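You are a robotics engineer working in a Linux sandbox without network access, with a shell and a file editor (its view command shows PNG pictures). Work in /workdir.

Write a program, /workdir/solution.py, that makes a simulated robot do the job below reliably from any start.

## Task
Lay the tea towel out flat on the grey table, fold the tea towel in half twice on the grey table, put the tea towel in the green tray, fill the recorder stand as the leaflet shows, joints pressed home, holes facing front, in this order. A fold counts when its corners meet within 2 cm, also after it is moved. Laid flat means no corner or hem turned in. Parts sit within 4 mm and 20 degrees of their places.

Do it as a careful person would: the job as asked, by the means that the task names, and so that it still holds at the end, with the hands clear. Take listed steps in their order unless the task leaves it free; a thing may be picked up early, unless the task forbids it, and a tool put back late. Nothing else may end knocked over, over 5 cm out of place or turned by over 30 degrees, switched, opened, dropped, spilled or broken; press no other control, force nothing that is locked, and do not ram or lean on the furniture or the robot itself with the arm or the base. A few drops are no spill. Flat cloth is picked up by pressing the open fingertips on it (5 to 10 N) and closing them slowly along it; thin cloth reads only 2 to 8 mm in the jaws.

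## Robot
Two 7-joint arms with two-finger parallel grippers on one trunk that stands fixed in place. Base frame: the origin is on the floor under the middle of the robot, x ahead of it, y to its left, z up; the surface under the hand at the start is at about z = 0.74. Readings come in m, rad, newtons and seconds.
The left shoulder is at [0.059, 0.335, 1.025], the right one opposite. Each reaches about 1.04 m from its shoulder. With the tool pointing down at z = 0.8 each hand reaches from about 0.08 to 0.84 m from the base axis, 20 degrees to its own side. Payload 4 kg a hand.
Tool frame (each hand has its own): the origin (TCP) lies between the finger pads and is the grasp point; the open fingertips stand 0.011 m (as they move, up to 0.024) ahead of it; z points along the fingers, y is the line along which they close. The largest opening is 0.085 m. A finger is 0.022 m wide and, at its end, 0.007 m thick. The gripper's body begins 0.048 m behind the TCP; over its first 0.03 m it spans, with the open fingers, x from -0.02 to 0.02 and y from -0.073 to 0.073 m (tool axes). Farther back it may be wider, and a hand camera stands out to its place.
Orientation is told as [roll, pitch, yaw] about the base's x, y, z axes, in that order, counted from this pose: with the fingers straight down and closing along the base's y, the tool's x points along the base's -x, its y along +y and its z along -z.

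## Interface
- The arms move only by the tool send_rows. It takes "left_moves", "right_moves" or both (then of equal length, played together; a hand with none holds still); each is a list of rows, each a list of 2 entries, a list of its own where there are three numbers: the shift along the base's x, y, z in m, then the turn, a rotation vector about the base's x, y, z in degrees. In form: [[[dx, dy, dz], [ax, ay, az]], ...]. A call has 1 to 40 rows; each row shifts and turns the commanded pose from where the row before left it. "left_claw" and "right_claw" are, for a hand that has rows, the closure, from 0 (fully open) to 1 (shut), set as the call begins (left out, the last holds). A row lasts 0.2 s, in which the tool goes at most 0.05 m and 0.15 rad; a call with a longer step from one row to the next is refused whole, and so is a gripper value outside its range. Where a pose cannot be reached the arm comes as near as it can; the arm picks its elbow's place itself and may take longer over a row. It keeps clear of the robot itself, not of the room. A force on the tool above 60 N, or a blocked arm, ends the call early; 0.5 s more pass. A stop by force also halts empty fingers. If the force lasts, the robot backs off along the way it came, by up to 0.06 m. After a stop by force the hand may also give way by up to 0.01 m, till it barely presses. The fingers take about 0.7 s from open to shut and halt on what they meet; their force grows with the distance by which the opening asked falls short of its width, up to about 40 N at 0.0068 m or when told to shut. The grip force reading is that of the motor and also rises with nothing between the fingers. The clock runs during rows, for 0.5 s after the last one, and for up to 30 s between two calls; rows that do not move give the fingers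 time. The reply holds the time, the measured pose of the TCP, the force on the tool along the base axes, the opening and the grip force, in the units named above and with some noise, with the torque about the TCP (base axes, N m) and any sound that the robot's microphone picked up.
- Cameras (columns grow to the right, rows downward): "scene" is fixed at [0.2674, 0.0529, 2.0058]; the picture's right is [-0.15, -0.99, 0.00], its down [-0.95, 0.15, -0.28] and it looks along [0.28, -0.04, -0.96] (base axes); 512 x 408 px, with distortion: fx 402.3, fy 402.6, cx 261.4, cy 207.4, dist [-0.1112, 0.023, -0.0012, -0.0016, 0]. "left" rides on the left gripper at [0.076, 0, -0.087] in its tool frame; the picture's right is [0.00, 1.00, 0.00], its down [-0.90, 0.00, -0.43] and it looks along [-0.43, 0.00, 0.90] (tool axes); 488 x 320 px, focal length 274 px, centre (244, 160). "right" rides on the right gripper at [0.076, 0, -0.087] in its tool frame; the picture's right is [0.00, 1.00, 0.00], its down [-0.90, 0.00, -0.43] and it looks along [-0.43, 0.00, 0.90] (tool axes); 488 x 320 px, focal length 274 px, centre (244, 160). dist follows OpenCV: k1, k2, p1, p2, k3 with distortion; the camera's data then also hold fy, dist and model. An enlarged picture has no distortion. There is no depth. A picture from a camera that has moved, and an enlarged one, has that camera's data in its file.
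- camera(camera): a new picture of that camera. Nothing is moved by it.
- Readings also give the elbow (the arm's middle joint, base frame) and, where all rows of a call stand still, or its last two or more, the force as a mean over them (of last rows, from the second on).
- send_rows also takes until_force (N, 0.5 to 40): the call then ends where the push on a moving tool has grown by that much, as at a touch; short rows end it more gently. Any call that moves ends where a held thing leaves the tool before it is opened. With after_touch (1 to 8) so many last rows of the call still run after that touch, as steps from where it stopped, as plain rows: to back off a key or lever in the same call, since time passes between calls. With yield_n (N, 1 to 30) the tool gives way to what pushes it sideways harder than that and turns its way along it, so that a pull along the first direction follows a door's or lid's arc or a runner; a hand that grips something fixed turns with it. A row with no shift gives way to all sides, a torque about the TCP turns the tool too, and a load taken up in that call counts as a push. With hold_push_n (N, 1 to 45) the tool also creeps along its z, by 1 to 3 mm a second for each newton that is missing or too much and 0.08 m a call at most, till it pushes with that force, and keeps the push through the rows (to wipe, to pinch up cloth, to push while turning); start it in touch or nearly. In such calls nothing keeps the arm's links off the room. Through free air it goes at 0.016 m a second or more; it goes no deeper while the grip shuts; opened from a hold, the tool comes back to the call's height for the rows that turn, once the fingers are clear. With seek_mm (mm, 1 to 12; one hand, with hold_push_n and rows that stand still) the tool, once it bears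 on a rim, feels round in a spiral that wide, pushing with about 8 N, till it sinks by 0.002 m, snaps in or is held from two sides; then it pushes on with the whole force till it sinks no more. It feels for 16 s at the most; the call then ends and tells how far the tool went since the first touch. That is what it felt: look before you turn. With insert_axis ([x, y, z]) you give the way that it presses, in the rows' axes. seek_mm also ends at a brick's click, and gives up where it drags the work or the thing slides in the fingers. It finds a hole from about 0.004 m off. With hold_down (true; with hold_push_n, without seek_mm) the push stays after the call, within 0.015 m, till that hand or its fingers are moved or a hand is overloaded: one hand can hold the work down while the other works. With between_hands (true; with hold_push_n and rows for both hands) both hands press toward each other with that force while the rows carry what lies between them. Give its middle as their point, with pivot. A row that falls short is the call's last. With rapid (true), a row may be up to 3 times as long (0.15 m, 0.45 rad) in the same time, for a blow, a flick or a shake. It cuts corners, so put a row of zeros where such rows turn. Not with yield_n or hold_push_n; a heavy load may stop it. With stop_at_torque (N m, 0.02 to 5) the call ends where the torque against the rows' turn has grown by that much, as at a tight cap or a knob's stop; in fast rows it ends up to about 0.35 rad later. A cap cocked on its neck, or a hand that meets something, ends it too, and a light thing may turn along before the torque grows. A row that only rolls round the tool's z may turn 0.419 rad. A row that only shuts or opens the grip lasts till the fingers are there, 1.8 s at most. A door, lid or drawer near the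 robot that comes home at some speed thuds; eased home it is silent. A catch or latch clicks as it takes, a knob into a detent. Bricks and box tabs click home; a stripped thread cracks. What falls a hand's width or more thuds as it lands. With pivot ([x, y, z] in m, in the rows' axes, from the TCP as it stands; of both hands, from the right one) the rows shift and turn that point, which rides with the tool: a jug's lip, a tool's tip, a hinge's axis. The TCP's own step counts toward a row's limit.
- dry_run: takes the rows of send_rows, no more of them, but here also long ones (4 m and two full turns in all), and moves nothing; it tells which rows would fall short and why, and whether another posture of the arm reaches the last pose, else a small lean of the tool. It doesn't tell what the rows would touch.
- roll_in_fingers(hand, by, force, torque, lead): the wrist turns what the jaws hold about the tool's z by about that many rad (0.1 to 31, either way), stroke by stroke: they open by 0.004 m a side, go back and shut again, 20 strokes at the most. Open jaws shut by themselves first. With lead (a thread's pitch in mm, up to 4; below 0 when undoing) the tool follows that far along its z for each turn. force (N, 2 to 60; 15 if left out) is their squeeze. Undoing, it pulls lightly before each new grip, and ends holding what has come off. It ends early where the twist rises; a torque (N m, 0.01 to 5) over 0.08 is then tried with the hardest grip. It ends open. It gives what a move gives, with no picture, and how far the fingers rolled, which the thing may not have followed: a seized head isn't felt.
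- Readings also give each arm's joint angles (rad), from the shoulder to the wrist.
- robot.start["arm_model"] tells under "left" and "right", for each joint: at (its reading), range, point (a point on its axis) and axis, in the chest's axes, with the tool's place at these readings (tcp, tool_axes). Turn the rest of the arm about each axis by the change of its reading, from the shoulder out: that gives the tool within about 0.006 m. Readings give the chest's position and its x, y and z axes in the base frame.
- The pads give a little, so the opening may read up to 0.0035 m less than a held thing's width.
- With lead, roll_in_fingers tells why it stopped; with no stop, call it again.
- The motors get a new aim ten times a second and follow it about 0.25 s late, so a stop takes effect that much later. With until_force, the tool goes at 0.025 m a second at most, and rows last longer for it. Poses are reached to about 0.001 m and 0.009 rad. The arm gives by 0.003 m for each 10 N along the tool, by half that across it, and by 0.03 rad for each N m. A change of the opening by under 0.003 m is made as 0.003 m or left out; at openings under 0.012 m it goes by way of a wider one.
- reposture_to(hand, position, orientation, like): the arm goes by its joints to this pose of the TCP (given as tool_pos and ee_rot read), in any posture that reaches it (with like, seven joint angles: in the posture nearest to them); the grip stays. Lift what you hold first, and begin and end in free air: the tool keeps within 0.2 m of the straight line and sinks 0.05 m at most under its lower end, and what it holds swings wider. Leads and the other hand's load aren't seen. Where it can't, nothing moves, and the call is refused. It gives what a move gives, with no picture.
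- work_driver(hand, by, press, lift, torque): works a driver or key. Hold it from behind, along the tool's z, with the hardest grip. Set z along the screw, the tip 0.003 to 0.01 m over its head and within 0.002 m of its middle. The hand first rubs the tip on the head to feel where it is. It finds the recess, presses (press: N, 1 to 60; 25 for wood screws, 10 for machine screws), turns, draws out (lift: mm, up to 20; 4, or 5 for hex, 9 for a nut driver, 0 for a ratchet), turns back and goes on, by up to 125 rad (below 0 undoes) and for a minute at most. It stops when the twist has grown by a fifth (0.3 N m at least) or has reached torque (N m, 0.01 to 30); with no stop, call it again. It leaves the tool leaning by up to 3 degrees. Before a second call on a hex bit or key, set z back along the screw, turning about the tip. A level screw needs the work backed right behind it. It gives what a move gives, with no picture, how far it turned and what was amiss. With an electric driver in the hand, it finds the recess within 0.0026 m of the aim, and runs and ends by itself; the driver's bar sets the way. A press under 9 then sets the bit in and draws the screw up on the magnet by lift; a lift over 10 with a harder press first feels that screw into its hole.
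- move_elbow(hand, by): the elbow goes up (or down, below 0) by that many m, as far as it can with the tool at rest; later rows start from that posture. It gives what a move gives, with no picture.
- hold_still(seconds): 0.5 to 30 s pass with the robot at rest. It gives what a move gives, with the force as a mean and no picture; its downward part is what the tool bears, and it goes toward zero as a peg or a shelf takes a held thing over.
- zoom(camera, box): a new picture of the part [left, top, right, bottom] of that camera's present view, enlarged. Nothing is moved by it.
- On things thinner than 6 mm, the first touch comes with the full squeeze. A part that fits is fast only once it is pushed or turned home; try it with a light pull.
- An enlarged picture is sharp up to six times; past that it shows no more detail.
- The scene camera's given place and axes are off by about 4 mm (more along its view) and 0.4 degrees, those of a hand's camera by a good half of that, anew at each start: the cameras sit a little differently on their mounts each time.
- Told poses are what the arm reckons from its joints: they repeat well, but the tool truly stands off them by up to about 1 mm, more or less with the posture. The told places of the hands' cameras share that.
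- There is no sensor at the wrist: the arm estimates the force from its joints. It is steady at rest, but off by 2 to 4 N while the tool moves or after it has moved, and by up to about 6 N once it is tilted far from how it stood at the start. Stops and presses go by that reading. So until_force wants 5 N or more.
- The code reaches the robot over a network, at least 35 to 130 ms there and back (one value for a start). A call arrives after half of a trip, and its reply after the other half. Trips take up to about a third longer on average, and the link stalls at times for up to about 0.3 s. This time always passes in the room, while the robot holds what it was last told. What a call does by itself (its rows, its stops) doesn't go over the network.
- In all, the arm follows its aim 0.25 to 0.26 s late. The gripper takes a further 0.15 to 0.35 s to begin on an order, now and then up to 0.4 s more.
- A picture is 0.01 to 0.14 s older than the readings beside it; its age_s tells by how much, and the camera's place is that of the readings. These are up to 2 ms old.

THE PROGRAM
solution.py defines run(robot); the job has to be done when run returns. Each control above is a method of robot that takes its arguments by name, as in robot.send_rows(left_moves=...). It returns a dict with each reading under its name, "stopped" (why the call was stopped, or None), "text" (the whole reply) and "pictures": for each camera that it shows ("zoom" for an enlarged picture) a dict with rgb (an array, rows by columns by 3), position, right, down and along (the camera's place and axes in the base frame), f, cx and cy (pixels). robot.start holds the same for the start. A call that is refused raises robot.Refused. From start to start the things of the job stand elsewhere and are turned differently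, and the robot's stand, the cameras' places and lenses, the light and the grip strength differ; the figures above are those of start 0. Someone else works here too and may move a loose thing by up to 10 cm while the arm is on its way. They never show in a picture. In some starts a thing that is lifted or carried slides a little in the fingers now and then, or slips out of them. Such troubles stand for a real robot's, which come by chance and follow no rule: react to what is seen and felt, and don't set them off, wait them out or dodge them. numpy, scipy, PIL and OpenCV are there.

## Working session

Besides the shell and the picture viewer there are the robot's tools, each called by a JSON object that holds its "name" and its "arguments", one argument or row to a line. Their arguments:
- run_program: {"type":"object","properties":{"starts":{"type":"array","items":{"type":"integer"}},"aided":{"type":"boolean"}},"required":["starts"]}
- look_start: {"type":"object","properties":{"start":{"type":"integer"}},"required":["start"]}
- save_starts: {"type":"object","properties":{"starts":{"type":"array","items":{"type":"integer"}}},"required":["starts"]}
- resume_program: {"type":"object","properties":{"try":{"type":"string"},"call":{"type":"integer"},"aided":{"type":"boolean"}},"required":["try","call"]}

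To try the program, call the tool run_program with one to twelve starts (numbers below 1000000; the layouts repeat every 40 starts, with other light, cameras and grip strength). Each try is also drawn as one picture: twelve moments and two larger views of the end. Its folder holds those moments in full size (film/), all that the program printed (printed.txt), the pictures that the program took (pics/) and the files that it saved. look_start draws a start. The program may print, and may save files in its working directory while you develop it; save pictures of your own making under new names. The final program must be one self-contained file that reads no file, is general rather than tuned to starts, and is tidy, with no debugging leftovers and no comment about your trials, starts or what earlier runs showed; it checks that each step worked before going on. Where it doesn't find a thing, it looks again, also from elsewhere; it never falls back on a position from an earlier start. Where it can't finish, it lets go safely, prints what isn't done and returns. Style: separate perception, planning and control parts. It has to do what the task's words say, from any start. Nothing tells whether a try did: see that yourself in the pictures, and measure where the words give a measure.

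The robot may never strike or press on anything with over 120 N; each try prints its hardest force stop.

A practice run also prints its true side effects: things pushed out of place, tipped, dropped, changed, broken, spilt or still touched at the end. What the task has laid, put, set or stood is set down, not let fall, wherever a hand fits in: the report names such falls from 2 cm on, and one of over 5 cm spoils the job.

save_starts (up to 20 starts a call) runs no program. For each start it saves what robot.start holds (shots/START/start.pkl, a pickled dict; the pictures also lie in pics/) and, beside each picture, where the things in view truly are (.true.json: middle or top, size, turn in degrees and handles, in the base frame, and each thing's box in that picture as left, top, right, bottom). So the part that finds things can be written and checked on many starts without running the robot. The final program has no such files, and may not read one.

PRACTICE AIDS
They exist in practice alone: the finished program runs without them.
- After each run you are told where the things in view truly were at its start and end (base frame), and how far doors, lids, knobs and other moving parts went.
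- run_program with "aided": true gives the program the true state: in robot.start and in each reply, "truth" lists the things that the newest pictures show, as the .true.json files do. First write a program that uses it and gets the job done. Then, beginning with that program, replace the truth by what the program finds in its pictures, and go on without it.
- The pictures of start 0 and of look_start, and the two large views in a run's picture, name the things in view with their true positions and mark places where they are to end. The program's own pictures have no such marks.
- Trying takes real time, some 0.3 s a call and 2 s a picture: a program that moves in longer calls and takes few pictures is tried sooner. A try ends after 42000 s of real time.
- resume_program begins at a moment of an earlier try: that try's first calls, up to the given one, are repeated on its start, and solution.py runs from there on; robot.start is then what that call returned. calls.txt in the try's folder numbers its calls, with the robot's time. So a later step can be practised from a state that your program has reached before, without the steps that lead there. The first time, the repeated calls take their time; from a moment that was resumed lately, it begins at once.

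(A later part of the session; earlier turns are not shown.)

```bash
cd /workdir && cat src/00_head.py src/10_picture.py src/20_scene.py src/30_towel.py
```

```text
"""Folds the tea towel into the tray, then fills the recorder stand.

The file has three parts: perception (pictures to poses), planning (poses to
hand poses, no robot calls) and control (the moves, each with its check).
Lengths are in metres, angles in degrees, places in the base frame.
"""
import contextlib
import itertools
from dataclasses import dataclass, field, replace

import cv2
import numpy as np
from scipy import ndimage, optimize
from scipy.spatial.transform import Rotation
import os, sys, pickle, time  # DBG
LOG = open('log.txt', 'a') if os.path.basename(os.path.dirname(os.getcwd())) == 'runs' else sys.stdout  # DBG
def log(*a): print(*[np.round(x, 4).tolist() if isinstance(x, (np.ndarray, float)) else x for x in a], file=LOG, flush=True)  # DBG
KEEP = []  # DBG

HANDS = ('left', 'right')
SIDE = {'left': 1, 'right': -1}
OTHER = {'left': 'right', 'right': 'left'}
UP = np.array([0.0, 0.0, 1.0])
TABLE_Z = 0.74
TABLE_SIZE = np.array([0.64, 1.2])
TRAY_SIZE = np.array([0.28, 0.225])
TRAY_RIM_Z = TABLE_Z + 0.03


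class Trouble(Exception):
    """A step did not work."""


def heading(degrees):
    return np.array([np.cos(np.radians(degrees)), np.sin(np.radians(degrees))])


def bearing(vector):
    return float(np.degrees(np.arctan2(vector[1], vector[0])))


def wrap(degrees, half=180.0):
    return (degrees + half) % (2 * half) - half


def length(vector):
    return float(np.linalg.norm(vector))


def unit(vector):
    vector = np.asarray(vector, float)
    return vector / (np.linalg.norm(vector, axis=-1, keepdims=True) + 1e-12)


def at_height(points, z):
    points = np.asarray(points, float)[..., :2]
    return np.concatenate([points, np.broadcast_to(z, points.shape[:-1])[..., None]], -1)


def turned(axis, degrees):
    return Rotation.from_rotvec(np.asarray(axis, float) * degrees, degrees=True).as_matrix()


def outside(*gaps):
    """Signed distance from a shape that is bounded in several directions at right angles."""
    gaps = np.array(gaps)
    return np.linalg.norm(np.maximum(gaps, 0), axis=0) + np.minimum(gaps.max(0), 0)


@dataclass(eq=False)
class Frame:
    """A place and a direction on the table."""
    origin: np.ndarray
    angle: float

    @property
    def axes(self):
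        return np.array([heading(self.angle), heading(self.angle + 90)])

    def world(self, local):
        return self.origin + np.asarray(local, float) @ self.axes

    def local(self, points):
        return (np.asarray(points, float)[..., :2] - self.origin) @ self.axes.T

    def corners(self, size):
        return self.world(np.array([[1, 1], [-1, 1], [-1, -1], [1, -1]]) * np.asarray(size) / 2)


# ============================================================================
# Perception
# ============================================================================

PICTURE_SIZE = np.array([488, 320])
FOCAL = 274.0


class Picture:
    """A hand camera's picture, with the camera's place corrected by its mount error."""

    def __init__(self, data, mount=np.zeros(6), grey=None):
        self.data = data
        self.rgb = np.asarray(data['rgb'])
        told = np.array([data['right'], data['down'], data['along']], float)
        self.position = np.array(data['position'], float) + mount[:3] @ told
        self.axes = Rotation.from_rotvec(mount[3:]).as_matrix() @ told
        self.f = float(data['f'])
        self.centre = np.array([data['cx'], data['cy']], float) - 0.5
        self.tones = tones(self.rgb, grey) if grey is not None else None
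        self.maps = {}

    def like(self, colour):
        if colour not in self.maps:
            self.maps[colour] = likeness(colour, self.tones)
        return self.maps[colour]

    def pixels(self, points):
        seen = (np.asarray(points, float) - self.position) @ self.axes.T
        return self.centre + self.f * seen[..., :2] / np.maximum(seen[..., 2:], 1e-3)

    def rays(self, pixels):
        return unit(at_height((np.asarray(pixels, float) - self.centre) / self.f, 1.0) @ self.axes)

    def on_plane(self, pixels, z):
        rays = self.rays(pixels)
        return self.position + rays * ((z - self.position[2]) / rays[..., 2:])

    def shows(self, pixels):
        """Which pixels lie in the picture and clear of the open fingers."""
        inside = ((pixels >= 1) & (pixels <= np.array(self.rgb.shape[1::-1]) - 2)).all(-1)
        side, down = np.moveaxis((pixels - self.centre) / self.f, -1, 0)
        return inside & ~((np.abs(side) > 0.32) & (down > 0.11))

    def sample(self, image, points):
        """The image's values at a two-dimensional array of points, and which of them are seen."""
        pixels = self.pixels(points).astype(np.float32)
        values = cv2.remap(image.astype(np.float32), pixels[..., 0], pixels[..., 1], cv2.INTER_LINEAR,
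                           borderMode=cv2.BORDER_REPLICATE)
        return values, self.shows(pixels)


class Grid:
    """A raster on the table; rows run along the frame's x, columns along its y."""

    def __init__(self, frame, size, step):
        self.frame, self.step = frame, step
        self.shape = np.round(np.asarray(size) / step).astype(int)
        self.points = self.world(np.stack(np.indices(self.shape), -1))

    def world(self, cells):
        return self.frame.world((np.asarray(cells) - (self.shape - 1) / 2) * self.step)

    def cells(self, points):
        return self.frame.local(points) / self.step + (self.shape - 1) / 2

    def read(self, image, points):
        cells = np.moveaxis(self.cells(points), -1, 0)
        return ndimage.map_coordinates(np.asarray(image, np.float32), cells, order=1)

    def disc(self, diameter):
        size = int(diameter / self.step) // 2 * 2 + 1
        return cv2.getStructuringElement(cv2.MORPH_ELLIPSE, (size, size))


def log_colour(rgb):
    return np.log(cv2.GaussianBlur(rgb.astype(np.float32), (0, 0), 0.6) + 6)


def table_grey(pictures):
    """The commonest dull colour on the table top before the robot: this camera's rendering of its grey."""
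    places = at_height(Grid(Frame(np.array([0.58, 0.0]), 0), (0.28, 0.9), 0.006).points, TABLE_Z)
    colours = np.concatenate([values[seen] for values, seen in (p.sample(log_colour(p.rgb), places) for p in pictures)])
    colours = colours[(np.ptp(colours, axis=1) < 0.4) & (colours[:, 1] > 3.8)]
    stretch = lambda c: np.stack([(c[:, 0] - c[:, 1]) * 4, (c[:, 2] - c[:, 1]) * 4, c[:, 1]], 1)
    everything = stretch(colours)
    counts = [(np.abs(everything - seed).max(1) < 0.12).sum() for seed in everything[::100]]
    return np.median(colours[np.abs(everything - everything[::100][np.argmax(counts)]).max(1) < 0.12], 0)


def tones(rgb, grey):
    """Redness, blueness and brightness as logarithms, all zero on the grey table."""
    red, green, blue = np.moveaxis(log_colour(rgb) - grey, -1, 0)
    return np.stack([red - green, blue - green, green], -1).astype(np.float32)


def mount_error(pictures):
    """The shift and turn of a hand camera that make its views of the same details agree."""
    sift, found = cv2.SIFT_create(1500, contrastThreshold=0.02), []
    for picture in pictures:
        large = cv2.resize(cv2.cvtColor(picture.rgb, cv2.COLOR_RGB2GRAY), None, fx=2, fy=2,
                           interpolation=cv2.INTER_CUBIC)
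        marks, looks = sift.detectAndCompute(large, None)
        pixels = (np.array([mark.pt for mark in marks]).reshape(-1, 2) - 0.75) / 2
        clear = picture.shows(pixels)
        found.append((pixels[clear], looks[clear]) if clear.sum() > 1 else None)
    pairs = []
    for i, j in itertools.combinations(range(len(pictures)), 2):
        if found[i] and found[j] and length(pictures[i].position - pictures[j].position) > 0.03:
            matches = [(a.queryIdx, a.trainIdx) for a, b in cv2.BFMatcher().knnMatch(found[i][1], found[j][1], 2)
                       if a.distance < 0.75 * b.distance]
            first, second = np.array(matches, int).reshape(-1, 2).T
            pairs.append((i, j, found[i][0][first], found[j][0][second]))
    spread = np.repeat([0.003, np.radians(0.25)], 3)

    def misses(scaled):
        views = [Picture(p.data, scaled * spread) for p in pictures]
        out = []
        for i, j, first, second in pairs:
            a, b = views[i].rays(first), views[j].rays(second)
            base = unit(views[j].position - views[i].position)
            reach = np.hypot(np.linalg.norm(np.cross(a, base), axis=1), np.linalg.norm(np.cross(b, base), axis=1))
            out.append(np.cross(a, b) @ base / reach * FOCAL)
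        return np.concatenate(out + [scaled * 0.3])

    scaled = np.zeros(6)
    for tolerance in (2.0, 0.7, 0.3):
        scaled = optimize.least_squares(misses, scaled, loss='cauchy', f_scale=tolerance).x
    log('mount', scaled * spread * np.repeat([1000, 57.3], 3), (np.abs(misses(scaled)) < .5).sum(), (np.abs(misses(0 * scaled)) < .5).sum(), len(misses(scaled)))  # DBG
    return scaled * spread


def ramp(values, low, high):
    return np.clip((values - low) / (high - low), 0, 1)


def likeness(name, tone):
    """How much each pixel, from 0 to 1, has the named colour."""
    r, b, light = np.moveaxis(tone, -1, 0)
    tint = np.hypot(r, b)
    return {
        'yellow': lambda: ramp(-b - r, 0.15, 0.45) * ramp(r, -0.05, 0.05),
        'green': lambda: ramp(-r, 0.08, 0.3) * ramp(-b, 0.0, 0.1),
        'red': lambda: ramp(r, 0.25, 0.7) * ramp(r + 1.3 * b, -0.05, 0.2),
        'blue': lambda: ramp(b - r, 0.05, 0.5) * ramp(b, 0.05, 0.15),
        'orange': lambda: np.maximum(ramp(r, 0.3, 0.42), ramp(r + 0.6 * b, 0.1, 0.18)) * ramp(-b - 0.33 * r, 0.0, 0.05),
        'cream': lambda: ramp(0.35 * np.maximum(light - 0.1, 0) - b, 0.1, 0.16) * ramp(b, -0.39, -0.28)
        * ramp(r, 0.25, 0.17) * ramp(r, -0.05, -0.01) * ramp(light - 2 * b, -0.35, -0.05),
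        'wood': lambda: ramp(r, 0.1, 0.2) * ramp(r, 0.42, 0.35) * ramp(-b, 0.15, 0.25) * ramp(-b - r, 0.35, 0.25),
        'black': lambda: ramp(light, -0.3, -0.55) * ramp(tint, 0.2, 0.1),
        'table': lambda: ramp(np.abs(light + 0.07), 0.4, 0.25) * ramp(tint, 0.1, 0.05),
        'bright': lambda: ramp(light - 1.5 * b, 0.1, 0.25) * ramp(tint, 0.3, 0.2),
    }[name]()


def mosaic(pictures, grid, name, z, unseen=0.0, merge=np.mean):
    """A colour's map in the level plane at z, merged over the pictures that show each place."""
    layers = [p.sample(p.like(name), at_height(grid.points, z)) for p in pictures]
    stack = np.ma.array([values for values, _ in layers], mask=[~seen for _, seen in layers])
    return np.ma.filled(merge(stack, axis=0), unseen).astype(np.float32)


def scores(grid, maps, pattern, reach, angle):
    """How well a pattern, turned by angle, fits the maps at each cell.

    pattern(x, y) gives one array of weights for each map.
    """
    patch = Grid(Frame(np.zeros(2), grid.frame.angle), [2 * reach // grid.step // 2 * 2 * grid.step + grid.step] * 2,
                 grid.step)
    weights = pattern(*np.moveaxis(Frame(np.zeros(2), angle).local(patch.points), -1, 0))
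    return sum(cv2.filter2D(m, -1, w.astype(np.float32), borderType=cv2.BORDER_CONSTANT)
               for m, w in zip(maps, weights))


def best_fit(grid, maps, pattern, reach, angles):
    """The frame in which a pattern fits the maps best, and its score."""
    best = (-np.inf, None)
    for angle in angles:
        score = scores(grid, maps, pattern, reach, angle)
        cell = np.unravel_index(np.argmax(score), score.shape)
        if score[cell] > best[0]:
            best = (float(score[cell]), Frame(grid.world(cell), float(angle)))
    return best[1], best[0]


def polished(frame, score, shift, turn):
    """The nearby frame with the highest score."""
    moved = lambda v: Frame(frame.origin + v[:2] * shift, frame.angle + v[2] * turn)
    found = optimize.minimize(lambda v: -score(moved(v)), np.zeros(3), method='Nelder-Mead',
                              options=dict(initial_simplex=np.vstack([np.zeros(3), np.eye(3)]), xatol=0.01, fatol=1e-4))
    return moved(found.x), -found.fun


def share(zone):
    return zone / max(zone.sum(), 1)


def box_distance(x, y, size):
    return np.maximum(np.abs(x) - size[0] / 2, np.abs(y) - size[1] / 2)


def rim_points(size, grow, count=24):
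    corners = Frame(np.zeros(2), 0).corners(np.asarray(size) + 2 * grow)
    along = np.linspace(0.1, 0.9, count)[:, None]
    return np.concatenate([a + along * (b - a) for a, b in zip(corners, np.roll(corners, -1, 0))])


def find_table(pictures):
    """The grey table's frame, from its front edge and its seam with the white table."""
    best = (0, None)
    for angle in np.arange(-12, 12.1, 0.5):
        grid = Grid(Frame(np.array([0.5, 0.0]), angle), (0.7, 1.7), 0.004)
        grey, known = mosaic(pictures, grid, 'table', TABLE_Z), mosaic(pictures, grid, 'table', TABLE_Z, 1.0)
        front = (grey[3:] * (1 - known[:-3])).mean(1)
        front[grid.points[3:, grid.shape[1] // 2, 0] > 0.6] = 0
        row = int(round(ndimage.center_of_mass(np.maximum(front - 0.8 * front.max(), 0))[0] + 1.5))
        left = (grey[row:, :-3] * (1 - known[row:, 3:])).mean(0)
        left[:grid.shape[1] * 2 // 3] = 0
        if front.max() + left.max() > best[0]:
            corner = grid.world([row, np.argmax(left) + 1.5])
            best = (front.max() + left.max(), Frame(Frame(corner, angle).world(TABLE_SIZE * [0.5, -0.5]), angle))
    return best[1] if best[0] > 0.6 else None


def table_grid(table, step):
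    return Grid(table, TABLE_SIZE + 0.2, step)


def find_tray(pictures, table):
    """The tray's frame, x along its long side and away from the robot."""
    grid = table_grid(table, 0.004)
    green = mosaic(pictures, grid, 'green', TRAY_RIM_Z, merge=np.min)
    band = lambda d: [share((d < 0) & (d > -0.02)) - share((d > 0) & (d < 0.02))]
    frame, score = best_fit(grid, [green], lambda x, y: band(box_distance(x, y, TRAY_SIZE)), 0.21, range(-90, 90, 3))
    if score < 0.45:
        return None
    grid = Grid(frame, TRAY_SIZE + 0.06, 0.001)
    green = ndimage.gaussian_filter(mosaic(pictures, grid, 'green', TRAY_RIM_Z, merge=np.min), 2)
    inner, outer = rim_points(TRAY_SIZE, -0.003), rim_points(TRAY_SIZE, 0.003)
    return polished(frame, lambda f: (grid.read(green, f.world(inner)) - grid.read(green, f.world(outer))).mean(),
                    0.003, 1)[0]


LEAFLET_SIZE = np.array([0.2, 0.42])
LEAFLET_HEIGHT = 0.27


def find_leaflet(pictures, table):
    """The frame of the leaflet at the back of the table, from the bright card's lower edge and left end."""
    grid = Grid(Frame(table.world([TABLE_SIZE[0] / 5, 0]), table.angle), TABLE_SIZE * [0.55, 0.97], 0.004)
    bright = mosaic(pictures, grid, 'bright', TABLE_Z)
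    grey = mosaic(pictures, grid, 'table', TABLE_Z, merge=np.max) * (1 - bright)

    def pattern(x, y):
        card = (y < 0) & (y > -0.3) & (x > 0) & (x < 0.02)
        end = (y < 0) & (y > -0.03) & (x > 0) & (x < 0.03)
        before = (y < 0) & (y > -0.3) & (x < 0) & (x > -0.02)
        beside = (y > 0) & (y < 0.03) & (x > 0) & (x < 0.03)
        return [share(card) - share(before) + share(end) - share(beside), share(before) + share(beside)]

    corner, score = best_fit(grid, [bright, grey], pattern, 0.31, table.angle + np.arange(-16, 17, 2))
    log('leaflet score', score)  # DBG
    return Frame(corner.world(LEAFLET_SIZE * [0.5, -0.5]), corner.angle) if score > 1.8 else None


STAND_SIZE = np.array([0.27, 0.07])
STAND_TOP_Z = TABLE_Z + 0.016
DISC_RADIUS = 0.022
SEAT_X = {'cream': -0.105, 'red': -0.03, 'blue': 0.045, 'orange': 0.112}
COLOURS = ('blue', 'red', 'cream')


def find_stand(pictures, table):
    """The stand's rough frame, x from the cream disc to the rod's socket."""
    grid = table_grid(table, 0.003)
    maps = [mosaic(pictures, grid, name, STAND_TOP_Z) for name in (*COLOURS, 'black')]

    def pattern(x, y):
        apart = [np.hypot(x - SEAT_X[colour], y) for colour in COLOURS]
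        edge = box_distance(x, y, STAND_SIZE)
        plate = share((edge < 0) & (np.min(apart, 0) > DISC_RADIUS)) - share((edge > 0) & (edge < 0.015))
        return [share((d < DISC_RADIUS) & (d > 0.012)) / 3 for d in apart] + [plate]

    frame, score = best_fit(grid, maps, pattern, 0.16, range(-180, 180, 3))
    log('stand score', score)  # DBG
    return frame if score > 0.8 else None



BOARD_SIZE = np.array([0.31, 0.115])
BOARD_TOP_Z = TABLE_Z + 0.01


def find_board(pictures, table):
    """The drying board's frame, x along its long side."""
    grid = table_grid(table, 0.003)
    wood = mosaic(pictures, grid, 'wood', BOARD_TOP_Z, merge=np.max)
    grey = mosaic(pictures, grid, 'table', BOARD_TOP_Z, merge=np.max)

    def pattern(x, y):
        edge = box_distance(x, y, BOARD_SIZE)
        rim, around = share((edge < 0) & (edge > -0.015)), share((edge > 0) & (edge < 0.015))
        return [rim - around, around - rim]

    frame, score = best_fit(grid, [wood, grey], pattern, 0.19, np.arange(-90, 90, 1.5))
    log('board score', score)  # DBG
    return frame if score > 0.6 else None

TOWEL_SIZE = np.array([0.40, 0.30])
STRIPE_FROM_HEM = 0.03
STRIPE_WIDTH = 0.009
CLOTH_Z = TABLE_Z + 0.002


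@dataclass(eq=False)
class Corner:
    """A corner of the towel. `hand` is the one that holds it when the towel hangs by its short hem."""
    tip: np.ndarray
    inward: float
    hand: str
    sharp: float
    free: float

    @property
    def long_hem(self):
        return self.inward - 45 * SIDE[self.hand]


class Towel:
    """The towel as pictures from above show it."""

    def __init__(self, pictures, centre, z=CLOTH_Z, step=0.001):
        self.grid = Grid(Frame(np.asarray(centre, float), 0), (0.64, 0.64), step)
        self.yellow = mosaic(pictures, self.grid, 'yellow', z)
        cloth = cv2.morphologyEx((self.yellow > 0.5).astype(np.uint8), cv2.MORPH_OPEN, self.grid.disc(0.003))
        joined = cv2.morphologyEx(cloth, cv2.MORPH_CLOSE, self.grid.disc(0.03))
        labels, count = ndimage.label(joined)
        sizes = ndimage.sum(joined, labels, range(count + 1))
        self.mask = ndimage.binary_fill_holes((labels == np.argmax(sizes)) & (joined > 0))
        self.area = self.mask.sum() * step ** 2
        if self.area > 0.005:
            self.yellow *= cv2.dilate(self.mask.astype(np.uint8), self.grid.disc(0.007))
            line = max(cv2.findContours(self.mask.astype(np.uint8), cv2.RETR_EXTERNAL, cv2.CHAIN_APPROX_NONE)[0], key=len)
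            self.outline = self.grid.world(line[:, 0, ::-1])
            self.centre = self.grid.world(ndimage.center_of_mass(self.mask))

    def corner_match(self, tip, long_hem, hand, reach):
        """How like a flat corner with its first stripe the cloth looks, up to `reach` from the tip; 1 at best."""
        steps = np.arange(-0.011, reach, 0.002)
        along, across = np.meshgrid(steps, steps, indexing='ij')
        inside = (along > 0) & (across > 0)
        off_stripe = np.abs(across - STRIPE_FROM_HEM) - STRIPE_WIDTH / 2
        points = tip + along[..., None] * heading(long_hem) + across[..., None] * heading(long_hem + 90 * SIDE[hand])
        yellow = self.grid.read(self.yellow, points)
        near_tip = along + across < 0.024
        faults = [1 - yellow[inside & (off_stripe > 0.001)].mean(), 1 - yellow[inside & near_tip].mean(),
                  yellow[inside & (off_stripe < -0.001)].mean(), yellow[across < 0].mean(), yellow[along < 0].mean()]
        return 1 - float(np.dot(faults, [1, 0.5, 0.5, 1, 1]))

    def corners(self):
        """The towel's own corners that lie on its outline, the best first."""
        line, span = self.outline, int(0.016 / self.grid.step)
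        back, ahead = unit(np.roll(line, span, 0) - line), unit(np.roll(line, -span, 0) - line)
        pointed = ndimage.gaussian_filter1d((back * ahead).sum(1), 2, mode='wrap')
        peaks = (pointed == ndimage.maximum_filter1d(pointed, span, mode='wrap')) & (pointed > -0.72)
        found = []
        for i in np.flatnonzero(peaks):
            inward = bearing(back[i] + ahead[i])
            if self.grid.read(self.mask, line[i:i + 1] + 0.008 * heading(inward))[0] < 0.5:
                continue
            options = []
            for hand in HANDS:
                match = lambda f, reach=0.04: self.corner_match(f.origin, f.angle - 45 * SIDE[hand], hand, reach)
                frame, sharp = max((polished(Frame(line[i], inward + turn), match, 0.003, 6) for turn in (-12, 12)),
                                   key=lambda result: result[1])
                options.append(Corner(frame.origin, frame.angle, hand, sharp, match(frame, 0.062)))
            found.append(max(options, key=lambda corner: corner.sharp))
        found.sort(key=lambda corner: -corner.sharp)
        return [c for i, c in enumerate(found)
                if c.sharp > 0.45 and all(length(c.tip - other.tip) > 0.02 for other in found[:i])]
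```

```bash
cd /workdir && cat src/50_reach.py src/55_scene.py src/70_arms.py src/75_survey.py
```

```text
# ============================================================================
# Planning
# ============================================================================

SHOULDER = {'left': np.array([0.06, 0.335, 1.025]), 'right': np.array([0.06, -0.335, 1.025])}
UPPER_ARM, FOREARM, WRIST_TO_TCP = 0.421, 0.314, 0.31
WIDEST = 0.0853
CAMERA_IN_TOOL = np.array([0.076, 0.0, -0.087])
CAMERA_TILT = 25.5
DOWN_AXES = np.diag([-1.0, 1.0, -1.0])


def lean_matrix(lean):
    return turned([lean[1], -lean[0], 0], 1)


class Pose:
    """A tool pose: turned by `yaw` about the vertical, then tipped so that the fingers point toward `lean`.

    The length of `lean` is the angle from straight down. At yaw 180 the camera is on the far side.
    """

    def __init__(self, p, yaw=180.0, lean=(0, 0)):
        self.p, self.yaw, self.lean = np.array(p, float), float(yaw), np.array(lean, float)
        self.axes = lean_matrix(self.lean) @ turned(UP, self.yaw) @ DOWN_AXES

    @staticmethod
    def of(p, axes, near_yaw=180.0):
        lean = unit(axes[:2, 2]) * np.degrees(np.arccos(np.clip(-axes[2, 2], -1, 1)))
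        upright = lean_matrix(lean).T @ axes @ DOWN_AXES
        return Pose(p, near_yaw + wrap(bearing(upright[:, 0]) - near_yaw), lean)

    def shifted(self, by):
        return Pose(self.p + (at_height(by, 0.0) if len(by) == 2 else by), self.yaw, self.lean)

    def at_z(self, z):
        return Pose(at_height(self.p, z), self.yaw, self.lean)

    def backed(self, by):
        return self.shifted(-by * self.axes[:, 2])

    def toward(self, other, t):
        return Pose(self.p + t * (other.p - self.p), self.yaw + t * (other.yaw - self.yaw),
                    self.lean + t * (other.lean - self.lean))

    def turn_to(self, other):
        return abs(other.yaw - self.yaw) + length(other.lean - self.lean)

    def world(self, points):
        return self.p + np.asarray(points) @ self.axes.T

    def local(self, points):
        return (np.asarray(points) - self.p) @ self.axes

    def __repr__(s): return f'<{np.round(s.p, 4).tolist()} y{s.yaw:.0f} l{length(s.lean):.0f}@{bearing(s.lean):.0f}>'  # DBG


def middle_yaw(hand, pose):
    """The yaw at which the last wrist joint is in the middle of its range."""
    return 180 + bearing(pose.backed(WRIST_TO_TCP).p - SHOULDER[hand])


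def in_reach(hand, pose, twist=158):
    """Whether the arm gets to the pose elbow up, with room in its joints.

    The wrist has to stay bent downward: where it straightens, the elbow swings out sideways.
    """
    wrist = pose.p - WRIST_TO_TCP * pose.axes[:, 2] - SHOULDER[hand]
    span = length(wrist)
    near_trunk = wrist[0] < 0.08 + 0.2 * max(0, -SIDE[hand] * wrist[1])
    if near_trunk or not 0.31 < span < 0.71 or abs(pose.yaw - 180 - bearing(wrist)) > twist:
        return False
    along = wrist / span
    foot = (UPPER_ARM ** 2 - FOREARM ** 2 + span ** 2) / (2 * span)
    forearm = unit((span - foot) * along - np.sqrt(UPPER_ARM ** 2 - foot ** 2) * unit(UP - along[2] * along))
    outward = at_height(unit(wrist[:2]), 0.0)
    under = forearm[2] * outward - (forearm @ outward) * UP
    return forearm @ pose.axes[:, 2] > np.cos(np.radians(108)) and under @ pose.axes[:, 2] > 0.2


def eased(hand, pose, way=None, most=50):
    """The pose, leaned no more than the arm needs: along `way`, else along the line from the shoulder."""
    way = unit((pose.p - SHOULDER[hand])[:2]) if way is None else way
    options = (Pose(pose.p, pose.yaw, pose.lean + way * lean) for lean in sorted(range(-most, most + 1, 2), key=abs))
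    return next((option for option in options if in_reach(hand, option, twist=np.inf)), None)


def unwound(hand, pose):
    """The same pose with its yaw inside the last joint's range."""
    middle = middle_yaw(hand, pose)
    return Pose(pose.p, middle + wrap(pose.yaw - middle), pose.lean)


def eye(target, yaw, tilt, distance):
    """The pose whose camera looks at the target along `yaw`, `tilt` away from straight down."""
    pose = Pose(np.zeros(3), yaw, heading(yaw) * (tilt - CAMERA_TILT))
    sight = lean_matrix(heading(yaw) * tilt) @ -UP
    return pose.shifted(np.asarray(target) - sight * distance - pose.world(CAMERA_IN_TOOL))


def hand_balls(opening):
    """Balls (x, y, z, radius in the tool frame) that fill the fingers, the gripper, the camera and the wrist."""
    inner = opening / 2
    tip = np.sqrt(0.0571 ** 2 - (inner - 0.0051) ** 2) - 0.032
    links = [((inner + 0.0035, tip - 0.0035), (inner + 0.008, tip - 0.04), 0.011, 0.004),
             ((inner + 0.008, tip - 0.04), (inner + 0.0255, tip - 0.051), 0.0135, 0.007),
             ((inner + 0.0255, tip - 0.051), (0.062, -0.08), 0.0135, 0.007),
             ((inner + 0.008, tip - 0.046), (0.0132, -0.077), 0.0195, 0.007)]
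    balls = [(x, side * y, z, radius) for start, end, half_width, radius in links for y, z in np.linspace(start, end, 5)
             for x in np.linspace(radius - half_width, half_width - radius, 3) for side in (1, -1)]
    balls += [(0, y, -0.1, 0.034) for y in (-0.012, 0.012)] + [(0, 0, z, 0.046) for z in np.arange(-0.33, -0.12, 0.025)]
    balls += [(x, y, -0.102, 0.02) for x in (-0.038, 0.055, 0.08) for y in (-0.012, 0.012)]
    return np.array(balls)


def placed(balls, pose):
    return np.column_stack([pose.world(balls[:, :3]), balls[:, 3]])


@dataclass(eq=False)
class Block:
    """An upright box to keep clear of."""
    frame: Frame
    size: np.ndarray
    top: float

    def distance(self, points):
        return outside(*(np.abs(self.frame.local(points)) - np.asarray(self.size) / 2).T, points[:, 2] - self.top)


class Tent(Block):
    """A folded card that stands on its two long edges."""

    def distance(self, points):
        x, y = np.abs(self.frame.local(points)).T
        slope = unit([self.top - TABLE_Z, self.size[0] / 2])
        return outside(x * slope[0] + (points[:, 2] - self.top) * slope[1] - 0.01, y - self.size[1] / 2 - 0.01,
                       points[:, 2] - self.top)


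class OtherHand:
    """The hand that stays where it is, with the margin that the robot keeps from it."""

    def __init__(self, pose):
        self.balls = placed(np.array([(0, 0, z, 0.085) for z in np.arange(-0.33, 0, 0.05)] + [(0.06, 0, -0.1, 0.07)]), pose)

    def distance(self, points):
        return (np.linalg.norm(points[:, None] - self.balls[:, :3], axis=2) - self.balls[:, 3]).min(1)


def clearance(balls, obstacles):
    return min((float((thing.distance(balls[:, :3]) - balls[:, 3]).min()) for thing in obstacles), default=1.0)


def room_blocks(table):
    """The walls behind and to the right of the table, and the robot's own stand."""
    return [Block(Frame(table.world([TABLE_SIZE[0] / 2 + 0.5, 0]), table.angle), (1, 4), 3),
            Block(Frame(table.world([0, -TABLE_SIZE[1] / 2 - 0.5]), table.angle), (4, 1), 3),
            Block(Frame(np.zeros(2), 0), (0.44, 0.94), 0.81)]


class Chain:
    """An arm's joints, for foreseeing where its elbow goes."""

    def __init__(self, model, chest):
        self.zero, self.axes = np.array(model['at']), np.array(model['axis'], float)
        self.points = np.vstack([model['point'], model['tcp']]) + chest

    def joints(self, angles):
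        points, axes = self.points.copy(), self.axes.copy()
        for i, angle in enumerate(np.degrees(angles - self.zero)):
            turn = turned(axes[i], angle)
            points[i + 1:] = points[i] + (points[i + 1:] - points[i]) @ turn.T
            axes[i + 1:] = axes[i + 1:] @ turn.T
        return points, axes

    def jacobian(self, angles):
        points, axes = self.joints(angles)
        return np.vstack([np.cross(axes, points[7] - points[:7]).T, axes.T])

    def safe_rows(self, angles, rows, walls):
        """How many of the rows can run before the elbow has swung too far aside or toward a wall."""
        angles = np.array(angles, float)
        for count, (shift, turn) in enumerate(rows):
            for _ in range(2):
                angles += np.linalg.pinv(self.jacobian(angles), 0.01) @ np.r_[shift, np.radians(turn)] / 2
            shoulder, elbow, wrist = self.joints(angles)[0][[1, 3, 5]]
            aside = unit(np.cross(UP, wrist - shoulder))
            swing = (elbow - shoulder) @ aside
            room, best = (clearance(np.array([[*place, 0]]), walls) for place in (elbow, elbow - swing * aside))
            if abs(swing) > 0.15 or abs(angles[2]) > 0.8 or room < min(0.11, best - 0.025):
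                return count
        return len(rows)

    def untwisting(self, angles):
        """Postures, all with the same tool pose, that take the twist out of the upper arm and so raise the elbow."""
        angles, count, postures = np.array(angles, float), int(abs(angles[2]) / 0.45) + 1, []
        step = -angles[2] / count / 10
        for _ in range(count):
            for _ in range(10):
                jacobian = self.jacobian(angles)
                angles += np.insert(np.linalg.pinv(np.delete(jacobian, 2, 1), 0.01) @ (-step * jacobian[:, 2]), 2, step)
            postures.append(angles.copy())
        return postures


def way_clearance(poses, balls, obstacles):
    """The least clearance along straight legs between poses."""
    steps = [a.toward(b, t) for a, b in zip(poses, poses[1:])
             for t in np.linspace(0, 1, int(length(b.p - a.p) / 0.012 + a.turn_to(b) / 8) + 2)]
    return clearance(np.concatenate([placed(balls, pose) for pose in steps]), obstacles)


def route(hand, start, goal, balls, obstacles):
    """Poses that lead up, across and down to the goal, no higher than need be; None if there is no way."""
    def climb(pose, z):
        return [eased(hand, pose.at_z(level)) for level in np.linspace(pose.p[2], z, int((z - pose.p[2]) / 0.09) + 2)[1:]]

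    walls = obstacles[:2]
    beside_wall = min(clearance(placed(balls, pose), walls) for pose in (start, goal))
    for bulge in (0, 0.1):
        for z in np.arange(max(start.p[2], goal.p[2]), 1.35, 0.025):
            up, down = climb(start, z), climb(goal, z)
            if None in up + down:
                break
            ends = [pose.shifted([0, bulge]) for pose in (up[-1], down[-1])]
            across = [eased(hand, ends[0].toward(ends[1], t)) for t in (np.linspace(0, 1, 5) if bulge else (0.25, 0.5, 0.75))]
            level = [up[-1], *across, down[-1]]
            if None not in across and way_clearance(level, balls, obstacles[2:]) > 0.022 \
                    and way_clearance(level, balls, walls) > min(0.022, beside_wall - 0.003):
                return [*up, *across, *down[::-1], goal]
    return None


def viewpoint(hand, target, yaw, tilt, distance, obstacles, screens=()):
    """A clear, reachable camera pose near the one asked for, with no screen before the target; None if there is none."""
    changes = sorted(itertools.product(range(-40, 41, 10), range(-30, 21, 5), range(0, 21, 4)),
                     key=lambda c: abs(c[0]) + 2 * abs(c[1]) + 2 * c[2])
    balls = hand_balls(WIDEST)
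    for more_yaw, more_tilt, farther in changes:
        pose = unwound(hand, eye(target, yaw + more_yaw, tilt + more_tilt, distance + farther / 100))
        sight = np.column_stack([np.linspace(target, pose.world(CAMERA_IN_TOOL), 30)[2:], np.full(28, 0.012)])
        if in_reach(hand, pose) and clearance(placed(balls, pose), obstacles) > 0.03 and clearance(sight, screens) > 0:
            return pose
    return None


SEAT_Z = {'rod': STAND_TOP_Z, 'foot': STAND_TOP_Z, 'middle': STAND_TOP_Z + 0.046, 'head': STAND_TOP_Z + 0.202}
LEAFLET_ORDER = [('rod', 'orange')] + [(kind, colour) for kind in ('foot', 'middle', 'head') for colour in COLOURS]


@dataclass(eq=False)
class Scene:
    """What is known of the things on the table."""
    table: Frame
    tray: Frame
    leaflet: Frame
    stand: Frame
    board: Frame
    loose: dict = field(default_factory=dict)
    fitted: list = field(default_factory=list)
    heap: Block = None

    def seat(self, kind, colour):
        """The part as it sits in the stand."""
        return Part(kind, colour, at_height(self.stand.world([SEAT_X[colour], 0]), SEAT_Z[kind]),
                    front=None if kind == 'rod' else at_height(-heading(self.stand.angle), 0.0))

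    def support(self, place):
        """The height of the table, or of the board or stand that lies on it there."""
        for frame, size, top in ((self.board, BOARD_SIZE, BOARD_TOP_Z), (self.stand, STAND_SIZE, STAND_TOP_Z)):
            if box_distance(*frame.local(place), size) < 0.008:
                return top
        return TABLE_Z

    def parts(self, but=None):
        known = {**self.loose, **{key: self.seat(*key) for key in self.fitted}}
        return [part for key, part in known.items() if key != but]

    def search(self, pictures, key, grid):
        """Looks for a loose part in the pictures, away from the things that could be taken for it."""
        places = grid.points.reshape(-1, 2)
        allowed = (box_distance(*self.leaflet.local(places).T, LEAFLET_SIZE) > -0.02) \
            & (box_distance(*self.table.local(places).T, TABLE_SIZE) < 0)
        for other in self.parts(key) + stand_discs(self.stand):
            if other.colour == key[1]:
                allowed &= other.distance(at_height(places, other.middle[2])) > 0.008
        return find_part(pictures, *key, grid, allowed.reshape(grid.shape), self.support)

    def obstacles(self, but=None):
        """All that a hand has to keep clear of, save the table top and the thing named."""
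        things = room_blocks(self.table) + self.parts(but) + [
            Tent(self.leaflet, LEAFLET_SIZE, TABLE_Z + LEAFLET_HEIGHT), Block(self.stand, STAND_SIZE, STAND_TOP_Z),
            Block(self.board, BOARD_SIZE, BOARD_TOP_Z if self.loose or self.fitted else BOARD_TOP_Z + 0.21)]
        things += [Part('peg', 'black', at_height(self.stand.world([x, 0]), STAND_TOP_Z + 0.006)) for x in SEAT_X.values()]
        things += [Part('peg', 'wood', at_height(self.board.world([x, y]), BOARD_TOP_Z))
                   for x in np.arange(-2, 3) * 0.064 for y in (-0.034, 0.034)]
        things += [Block(self.tray, TRAY_SIZE, TRAY_RIM_Z)] if but != 'tray' else []
        return things + ([self.heap] if self.heap and but != 'towel' else [])


# ============================================================================
# Control
# ============================================================================

STILL = [[0, 0, 0], [0, 0, 0]]


class Arms:
    """Moves the hands through poses and takes their pictures."""

    def __init__(self, robot):
        self.robot, self.now = robot, robot.start
        self.mount = {hand: np.zeros(6) for hand in HANDS}
        self.grey = {hand: None for hand in HANDS}
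        self.samples = {hand: [] for hand in HANDS}
        self.chains = {hand: Chain(robot.start['arm_model'][hand], robot.start['chest position']) for hand in HANDS}
        self.walls = room_blocks(Frame(np.array([1.0, 0.12]), 0))
        self.heard = ''
        self.calls = 0  # DBG

    def pose(self, hand):
        axes = Rotation.from_euler('xyz', self.now[hand + '_ee_rot']).as_matrix() @ DOWN_AXES
        pose = Pose.of(self.now[hand + '_tool_pos'], axes)
        roll = np.degrees(self.now[hand + '_joint angles'][6])
        return Pose.of(pose.p, axes, middle_yaw(hand, pose) - SIDE[hand] * roll)

    def gap(self, hand):
        return self.now[hand + '_finger_gap']

    def force(self, hand):
        return np.array(self.now[hand + '_ft_force'])

    def rows(self, legs, step):
        """Rows that take the hands together through legs, each a dict of poses by hand."""
        at = {hand: self.pose(hand) for hand in legs[0]}
        rows = {hand: [] for hand in at}
        for leg in legs:
            count = int(max(max(length(leg[h].p - at[h].p) / step, at[h].turn_to(leg[h]) / 8) for h in at)) + 1
            for hand in at:
                way = [at[hand].toward(leg[hand], t) for t in np.linspace(0, 1, count + 1)]
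                rows[hand] += [[(b.p - a.p).tolist(), Rotation.from_matrix(b.axes @ a.axes.T).as_rotvec(degrees=True).tolist()]
                               for a, b in zip(way, way[1:])]
            at = leg
        return rows

    def send(self, rows, opening=None, **options):
        for first in range(0, len(next(iter(rows.values()))), 40):
            moves = {hand + '_moves': own[first:first + 40] for hand, own in rows.items()}
            claws = {hand + '_claw': float(np.clip(1 - opening / WIDEST, 0, 1)) for hand in rows if opening is not None}
            self.now = self.robot.send_rows(**moves, **claws, **options)
            self.heard += str(self.now.get('heard') or '')
            self.calls += 1  # DBG
            log(f"   #{self.calls} t{self.now['time_s']:.0f}", *[f"{h[0]}{self.pose(h)} F{self.now[h + '_ft_force']} g{self.gap(h)} e{np.round(self.now[h + '_elbow'], 2).tolist()}" for h in rows], *options.values(), self.now.get('heard', ''), (self.now['stopped'] or '').split(':')[-1][:50], *[l for l in self.now['text'].splitlines() if 'leant' in l or 'first touch' in l])  # DBG
            if self.now['stopped']:
                break
        return self.now['stopped']

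    def move(self, *legs, step=0.045, rest=0, **options):
        """Moves through the legs; returns why the move was stopped, if it was."""
        return self.send({hand: rows + [STILL] * rest for hand, rows in self.rows(legs, step).items()}, **options)

    def arrived(self, leg, within=0.006):
        return all(length(self.pose(hand).p - pose.p) < within and self.pose(hand).turn_to(pose) < 600 * within
                   for hand, pose in leg.items())

    def go(self, *legs, step=0.045, **options):
        """A move through free air that has to arrive; an elbow that swings aside is raised on the way."""
        rows, raised = self.rows(legs, step), False
        while any(rows.values()):
            safe = {hand: self.chains[hand].safe_rows(self.now[hand + '_joint angles'], own, self.walls)
                    for hand, own in rows.items()}
            hand = min(safe, key=safe.get)
            count = max(safe[hand], raised)
            if count and self.send({hand: own[:count] for hand, own in rows.items()}, **options):
                raise Trouble(self.now['stopped'])
            rows = {hand: own[count:] for hand, own in rows.items()}
            if rows[hand]:
                self.raise_elbow(hand)
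                raised = True
        if not self.arrived(legs[-1]):
            if not self.arrived(legs[-1], 0.03) or self.move(legs[-1], step=step) or not self.arrived(legs[-1]):
                log('SHORT', legs[-1], [l for l in self.now['text'].splitlines() if 'short' in l])  # DBG
                raise Trouble('a hand did not get where it was sent')

    def raise_elbow(self, hand):
        pose = dict(position=self.now[hand + '_tool_pos'], orientation=self.now[hand + '_ee_rot'])
        with contextlib.suppress(self.robot.Refused):
            for angles in self.chains[hand].untwisting(self.now[hand + '_joint angles']):
                self.calls += 1; t0 = self.now['time_s']; q0 = self.now[hand + '_joint angles']  # DBG
                self.now = self.robot.reposture_to(hand=hand, like=angles.tolist(), **pose)
                log('   elbow', hand, q0[2], angles[2], np.abs(angles - self.now[hand + '_joint angles']).max(), 'dev', length(self.chains[hand].joints((angles + q0) / 2)[0][7] - self.chains[hand].joints(angles)[0][7]), self.now['time_s'] - t0)  # DBG

    def stay(self, hands, rows=1, **options):
        return self.send({hand: [STILL] * rows for hand in hands}, **options)

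    def tune(self, hand, pictures):
        """Learns from these pictures and earlier ones how a camera sits and how it shows grey."""
        self.samples[hand] = self.samples[hand][:5] + pictures
        self.mount[hand] = mount_error(self.samples[hand])
        self.grey[hand] = table_grey(self.samples[hand][:5])

    def tuned(self, hand, data):
        return Picture(data, self.mount[hand], self.grey[hand])

    def picture(self, hand):
        reply = self.robot.camera(camera=hand)
        self.keep(hand, reply)  # DBG
        return self.tuned(hand, reply['pictures'][hand])

    def close_up(self, hand, target, size):
        """An enlarged picture that shows at least `size` about the target."""
        seen = (self.pose(hand).local(target) - CAMERA_IN_TOOL) @ turned([0, -1, 0], CAMERA_TILT)
        half = PICTURE_SIZE / 2 * np.clip(FOCAL * size / seen[2] / PICTURE_SIZE[1], 1 / 6, 1)
        middle = np.clip(PICTURE_SIZE / 2 + FOCAL * np.array([seen[1], -seen[0]]) / seen[2], half, PICTURE_SIZE - half)
        reply = self.robot.zoom(camera=hand, box=[round(value) for value in (*(middle - half), *(middle + half))])
        self.keep(hand, reply)  # DBG
        return self.tuned(hand, reply['pictures']['zoom'])

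    def keep(self, hand, reply):  # DBG
        self.calls += 1; self.truth = {t['name']: t for t in reply.get('truth') or []}  # DBG
        KEEP.append(dict(next(iter(reply['pictures'].values())), hand=hand, call=self.calls, truth=self.truth, mount=self.mount.get(hand), grey=self.grey.get(hand), poses={h: (self.pose(h).p, self.pose(h).yaw, self.pose(h).lean, self.gap(h)) for h in HANDS}))  # DBG


SURVEY_VIEWS = [((0.6, 0.33), 80, 20, 0.48), ((0.6, 0.1), 280, 25, 0.5), ((0.68, 0.28), 180, 0, 0.5),
                ((0.45, 0.28), 180, 0, 0.5)]
SECOND_VIEWS = [((0.62, 0.4), 180, 0, 0.58), ((0.7, 0.16), 180, -8, 0.56), ((0.42, 0.2), 180, 0, 0.58)]
REST = {hand: Pose([0.45, 0.4 * SIDE[hand], 1.13], 180 + 90 * SIDE[hand]) for hand in HANDS}


def look_round(arms, views):
    """Pictures by both hands; each view is given for the left hand, and the right one mirrors it."""
    pictures = {hand: [] for hand in HANDS}
    for (x, y), yaw, tilt, distance in views:
        arms.go({hand: eye([x, y * SIDE[hand], TABLE_Z], 180 + (yaw - 180) * SIDE[hand], tilt, distance) for hand in HANDS})
        for hand in HANDS:
            pictures[hand].append(arms.picture(hand))
    return pictures


def survey(arms):
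    """Tunes the hand cameras and finds the table and the large things on it."""
    for hand in HANDS:
        arms.raise_elbow(hand)
    arms.go({hand: arms.pose(hand).at_z(1.1) for hand in HANDS}, opening=WIDEST)
    pictures = []
    for hand, own in look_round(arms, SURVEY_VIEWS).items():
        arms.tune(hand, own + [Picture(arms.robot.start['pictures'][hand])])
        pictures += [arms.tuned(hand, picture.data) for picture in own]
    for again in (True, False):
        table = find_table(pictures)
        things = [table and find(pictures, table) for find in (find_tray, find_leaflet, find_stand, find_board)]
        log('survey', table, things)  # DBG
        if None not in things:
            arms.walls = room_blocks(table)
            return Scene(table, *things), pictures
        if again:
            pictures = sum(look_round(arms, SECOND_VIEWS).values(), [])
    raise Trouble('the table, tray, leaflet, stand or board was not found')


class Worker:
    """What the two jobs share: getting a hand about the table and looking at things."""

    def __init__(self, arms, scene):
        self.arms, self.scene = arms, scene

    def obstacles(self, hand, but=None):
        return self.scene.obstacles(but) + [OtherHand(self.arms.pose(OTHER[hand]))]

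    def travel(self, hand, goal, balls=None, but=None, **options):
        balls = hand_balls(WIDEST) if balls is None else balls
        way = route(hand, self.arms.pose(hand), goal, balls, self.obstacles(hand, but))
        if way is None:
            raise Trouble('there is no clear way for the hand')
        self.arms.go(*({hand: pose} for pose in way), **options)

    def look(self, hand, target, yaw, tilt, distance, size=None, screens=()):
        """A picture of the target by an empty hand, enlarged to a thing's size if that is given."""
        pose = viewpoint(hand, target, yaw, tilt, distance, self.obstacles(hand), screens)
        if pose is None:
            return None
        self.travel(hand, pose, opening=WIDEST)
        return self.arms.picture(hand) if size is None else self.arms.close_up(hand, target, size)
```

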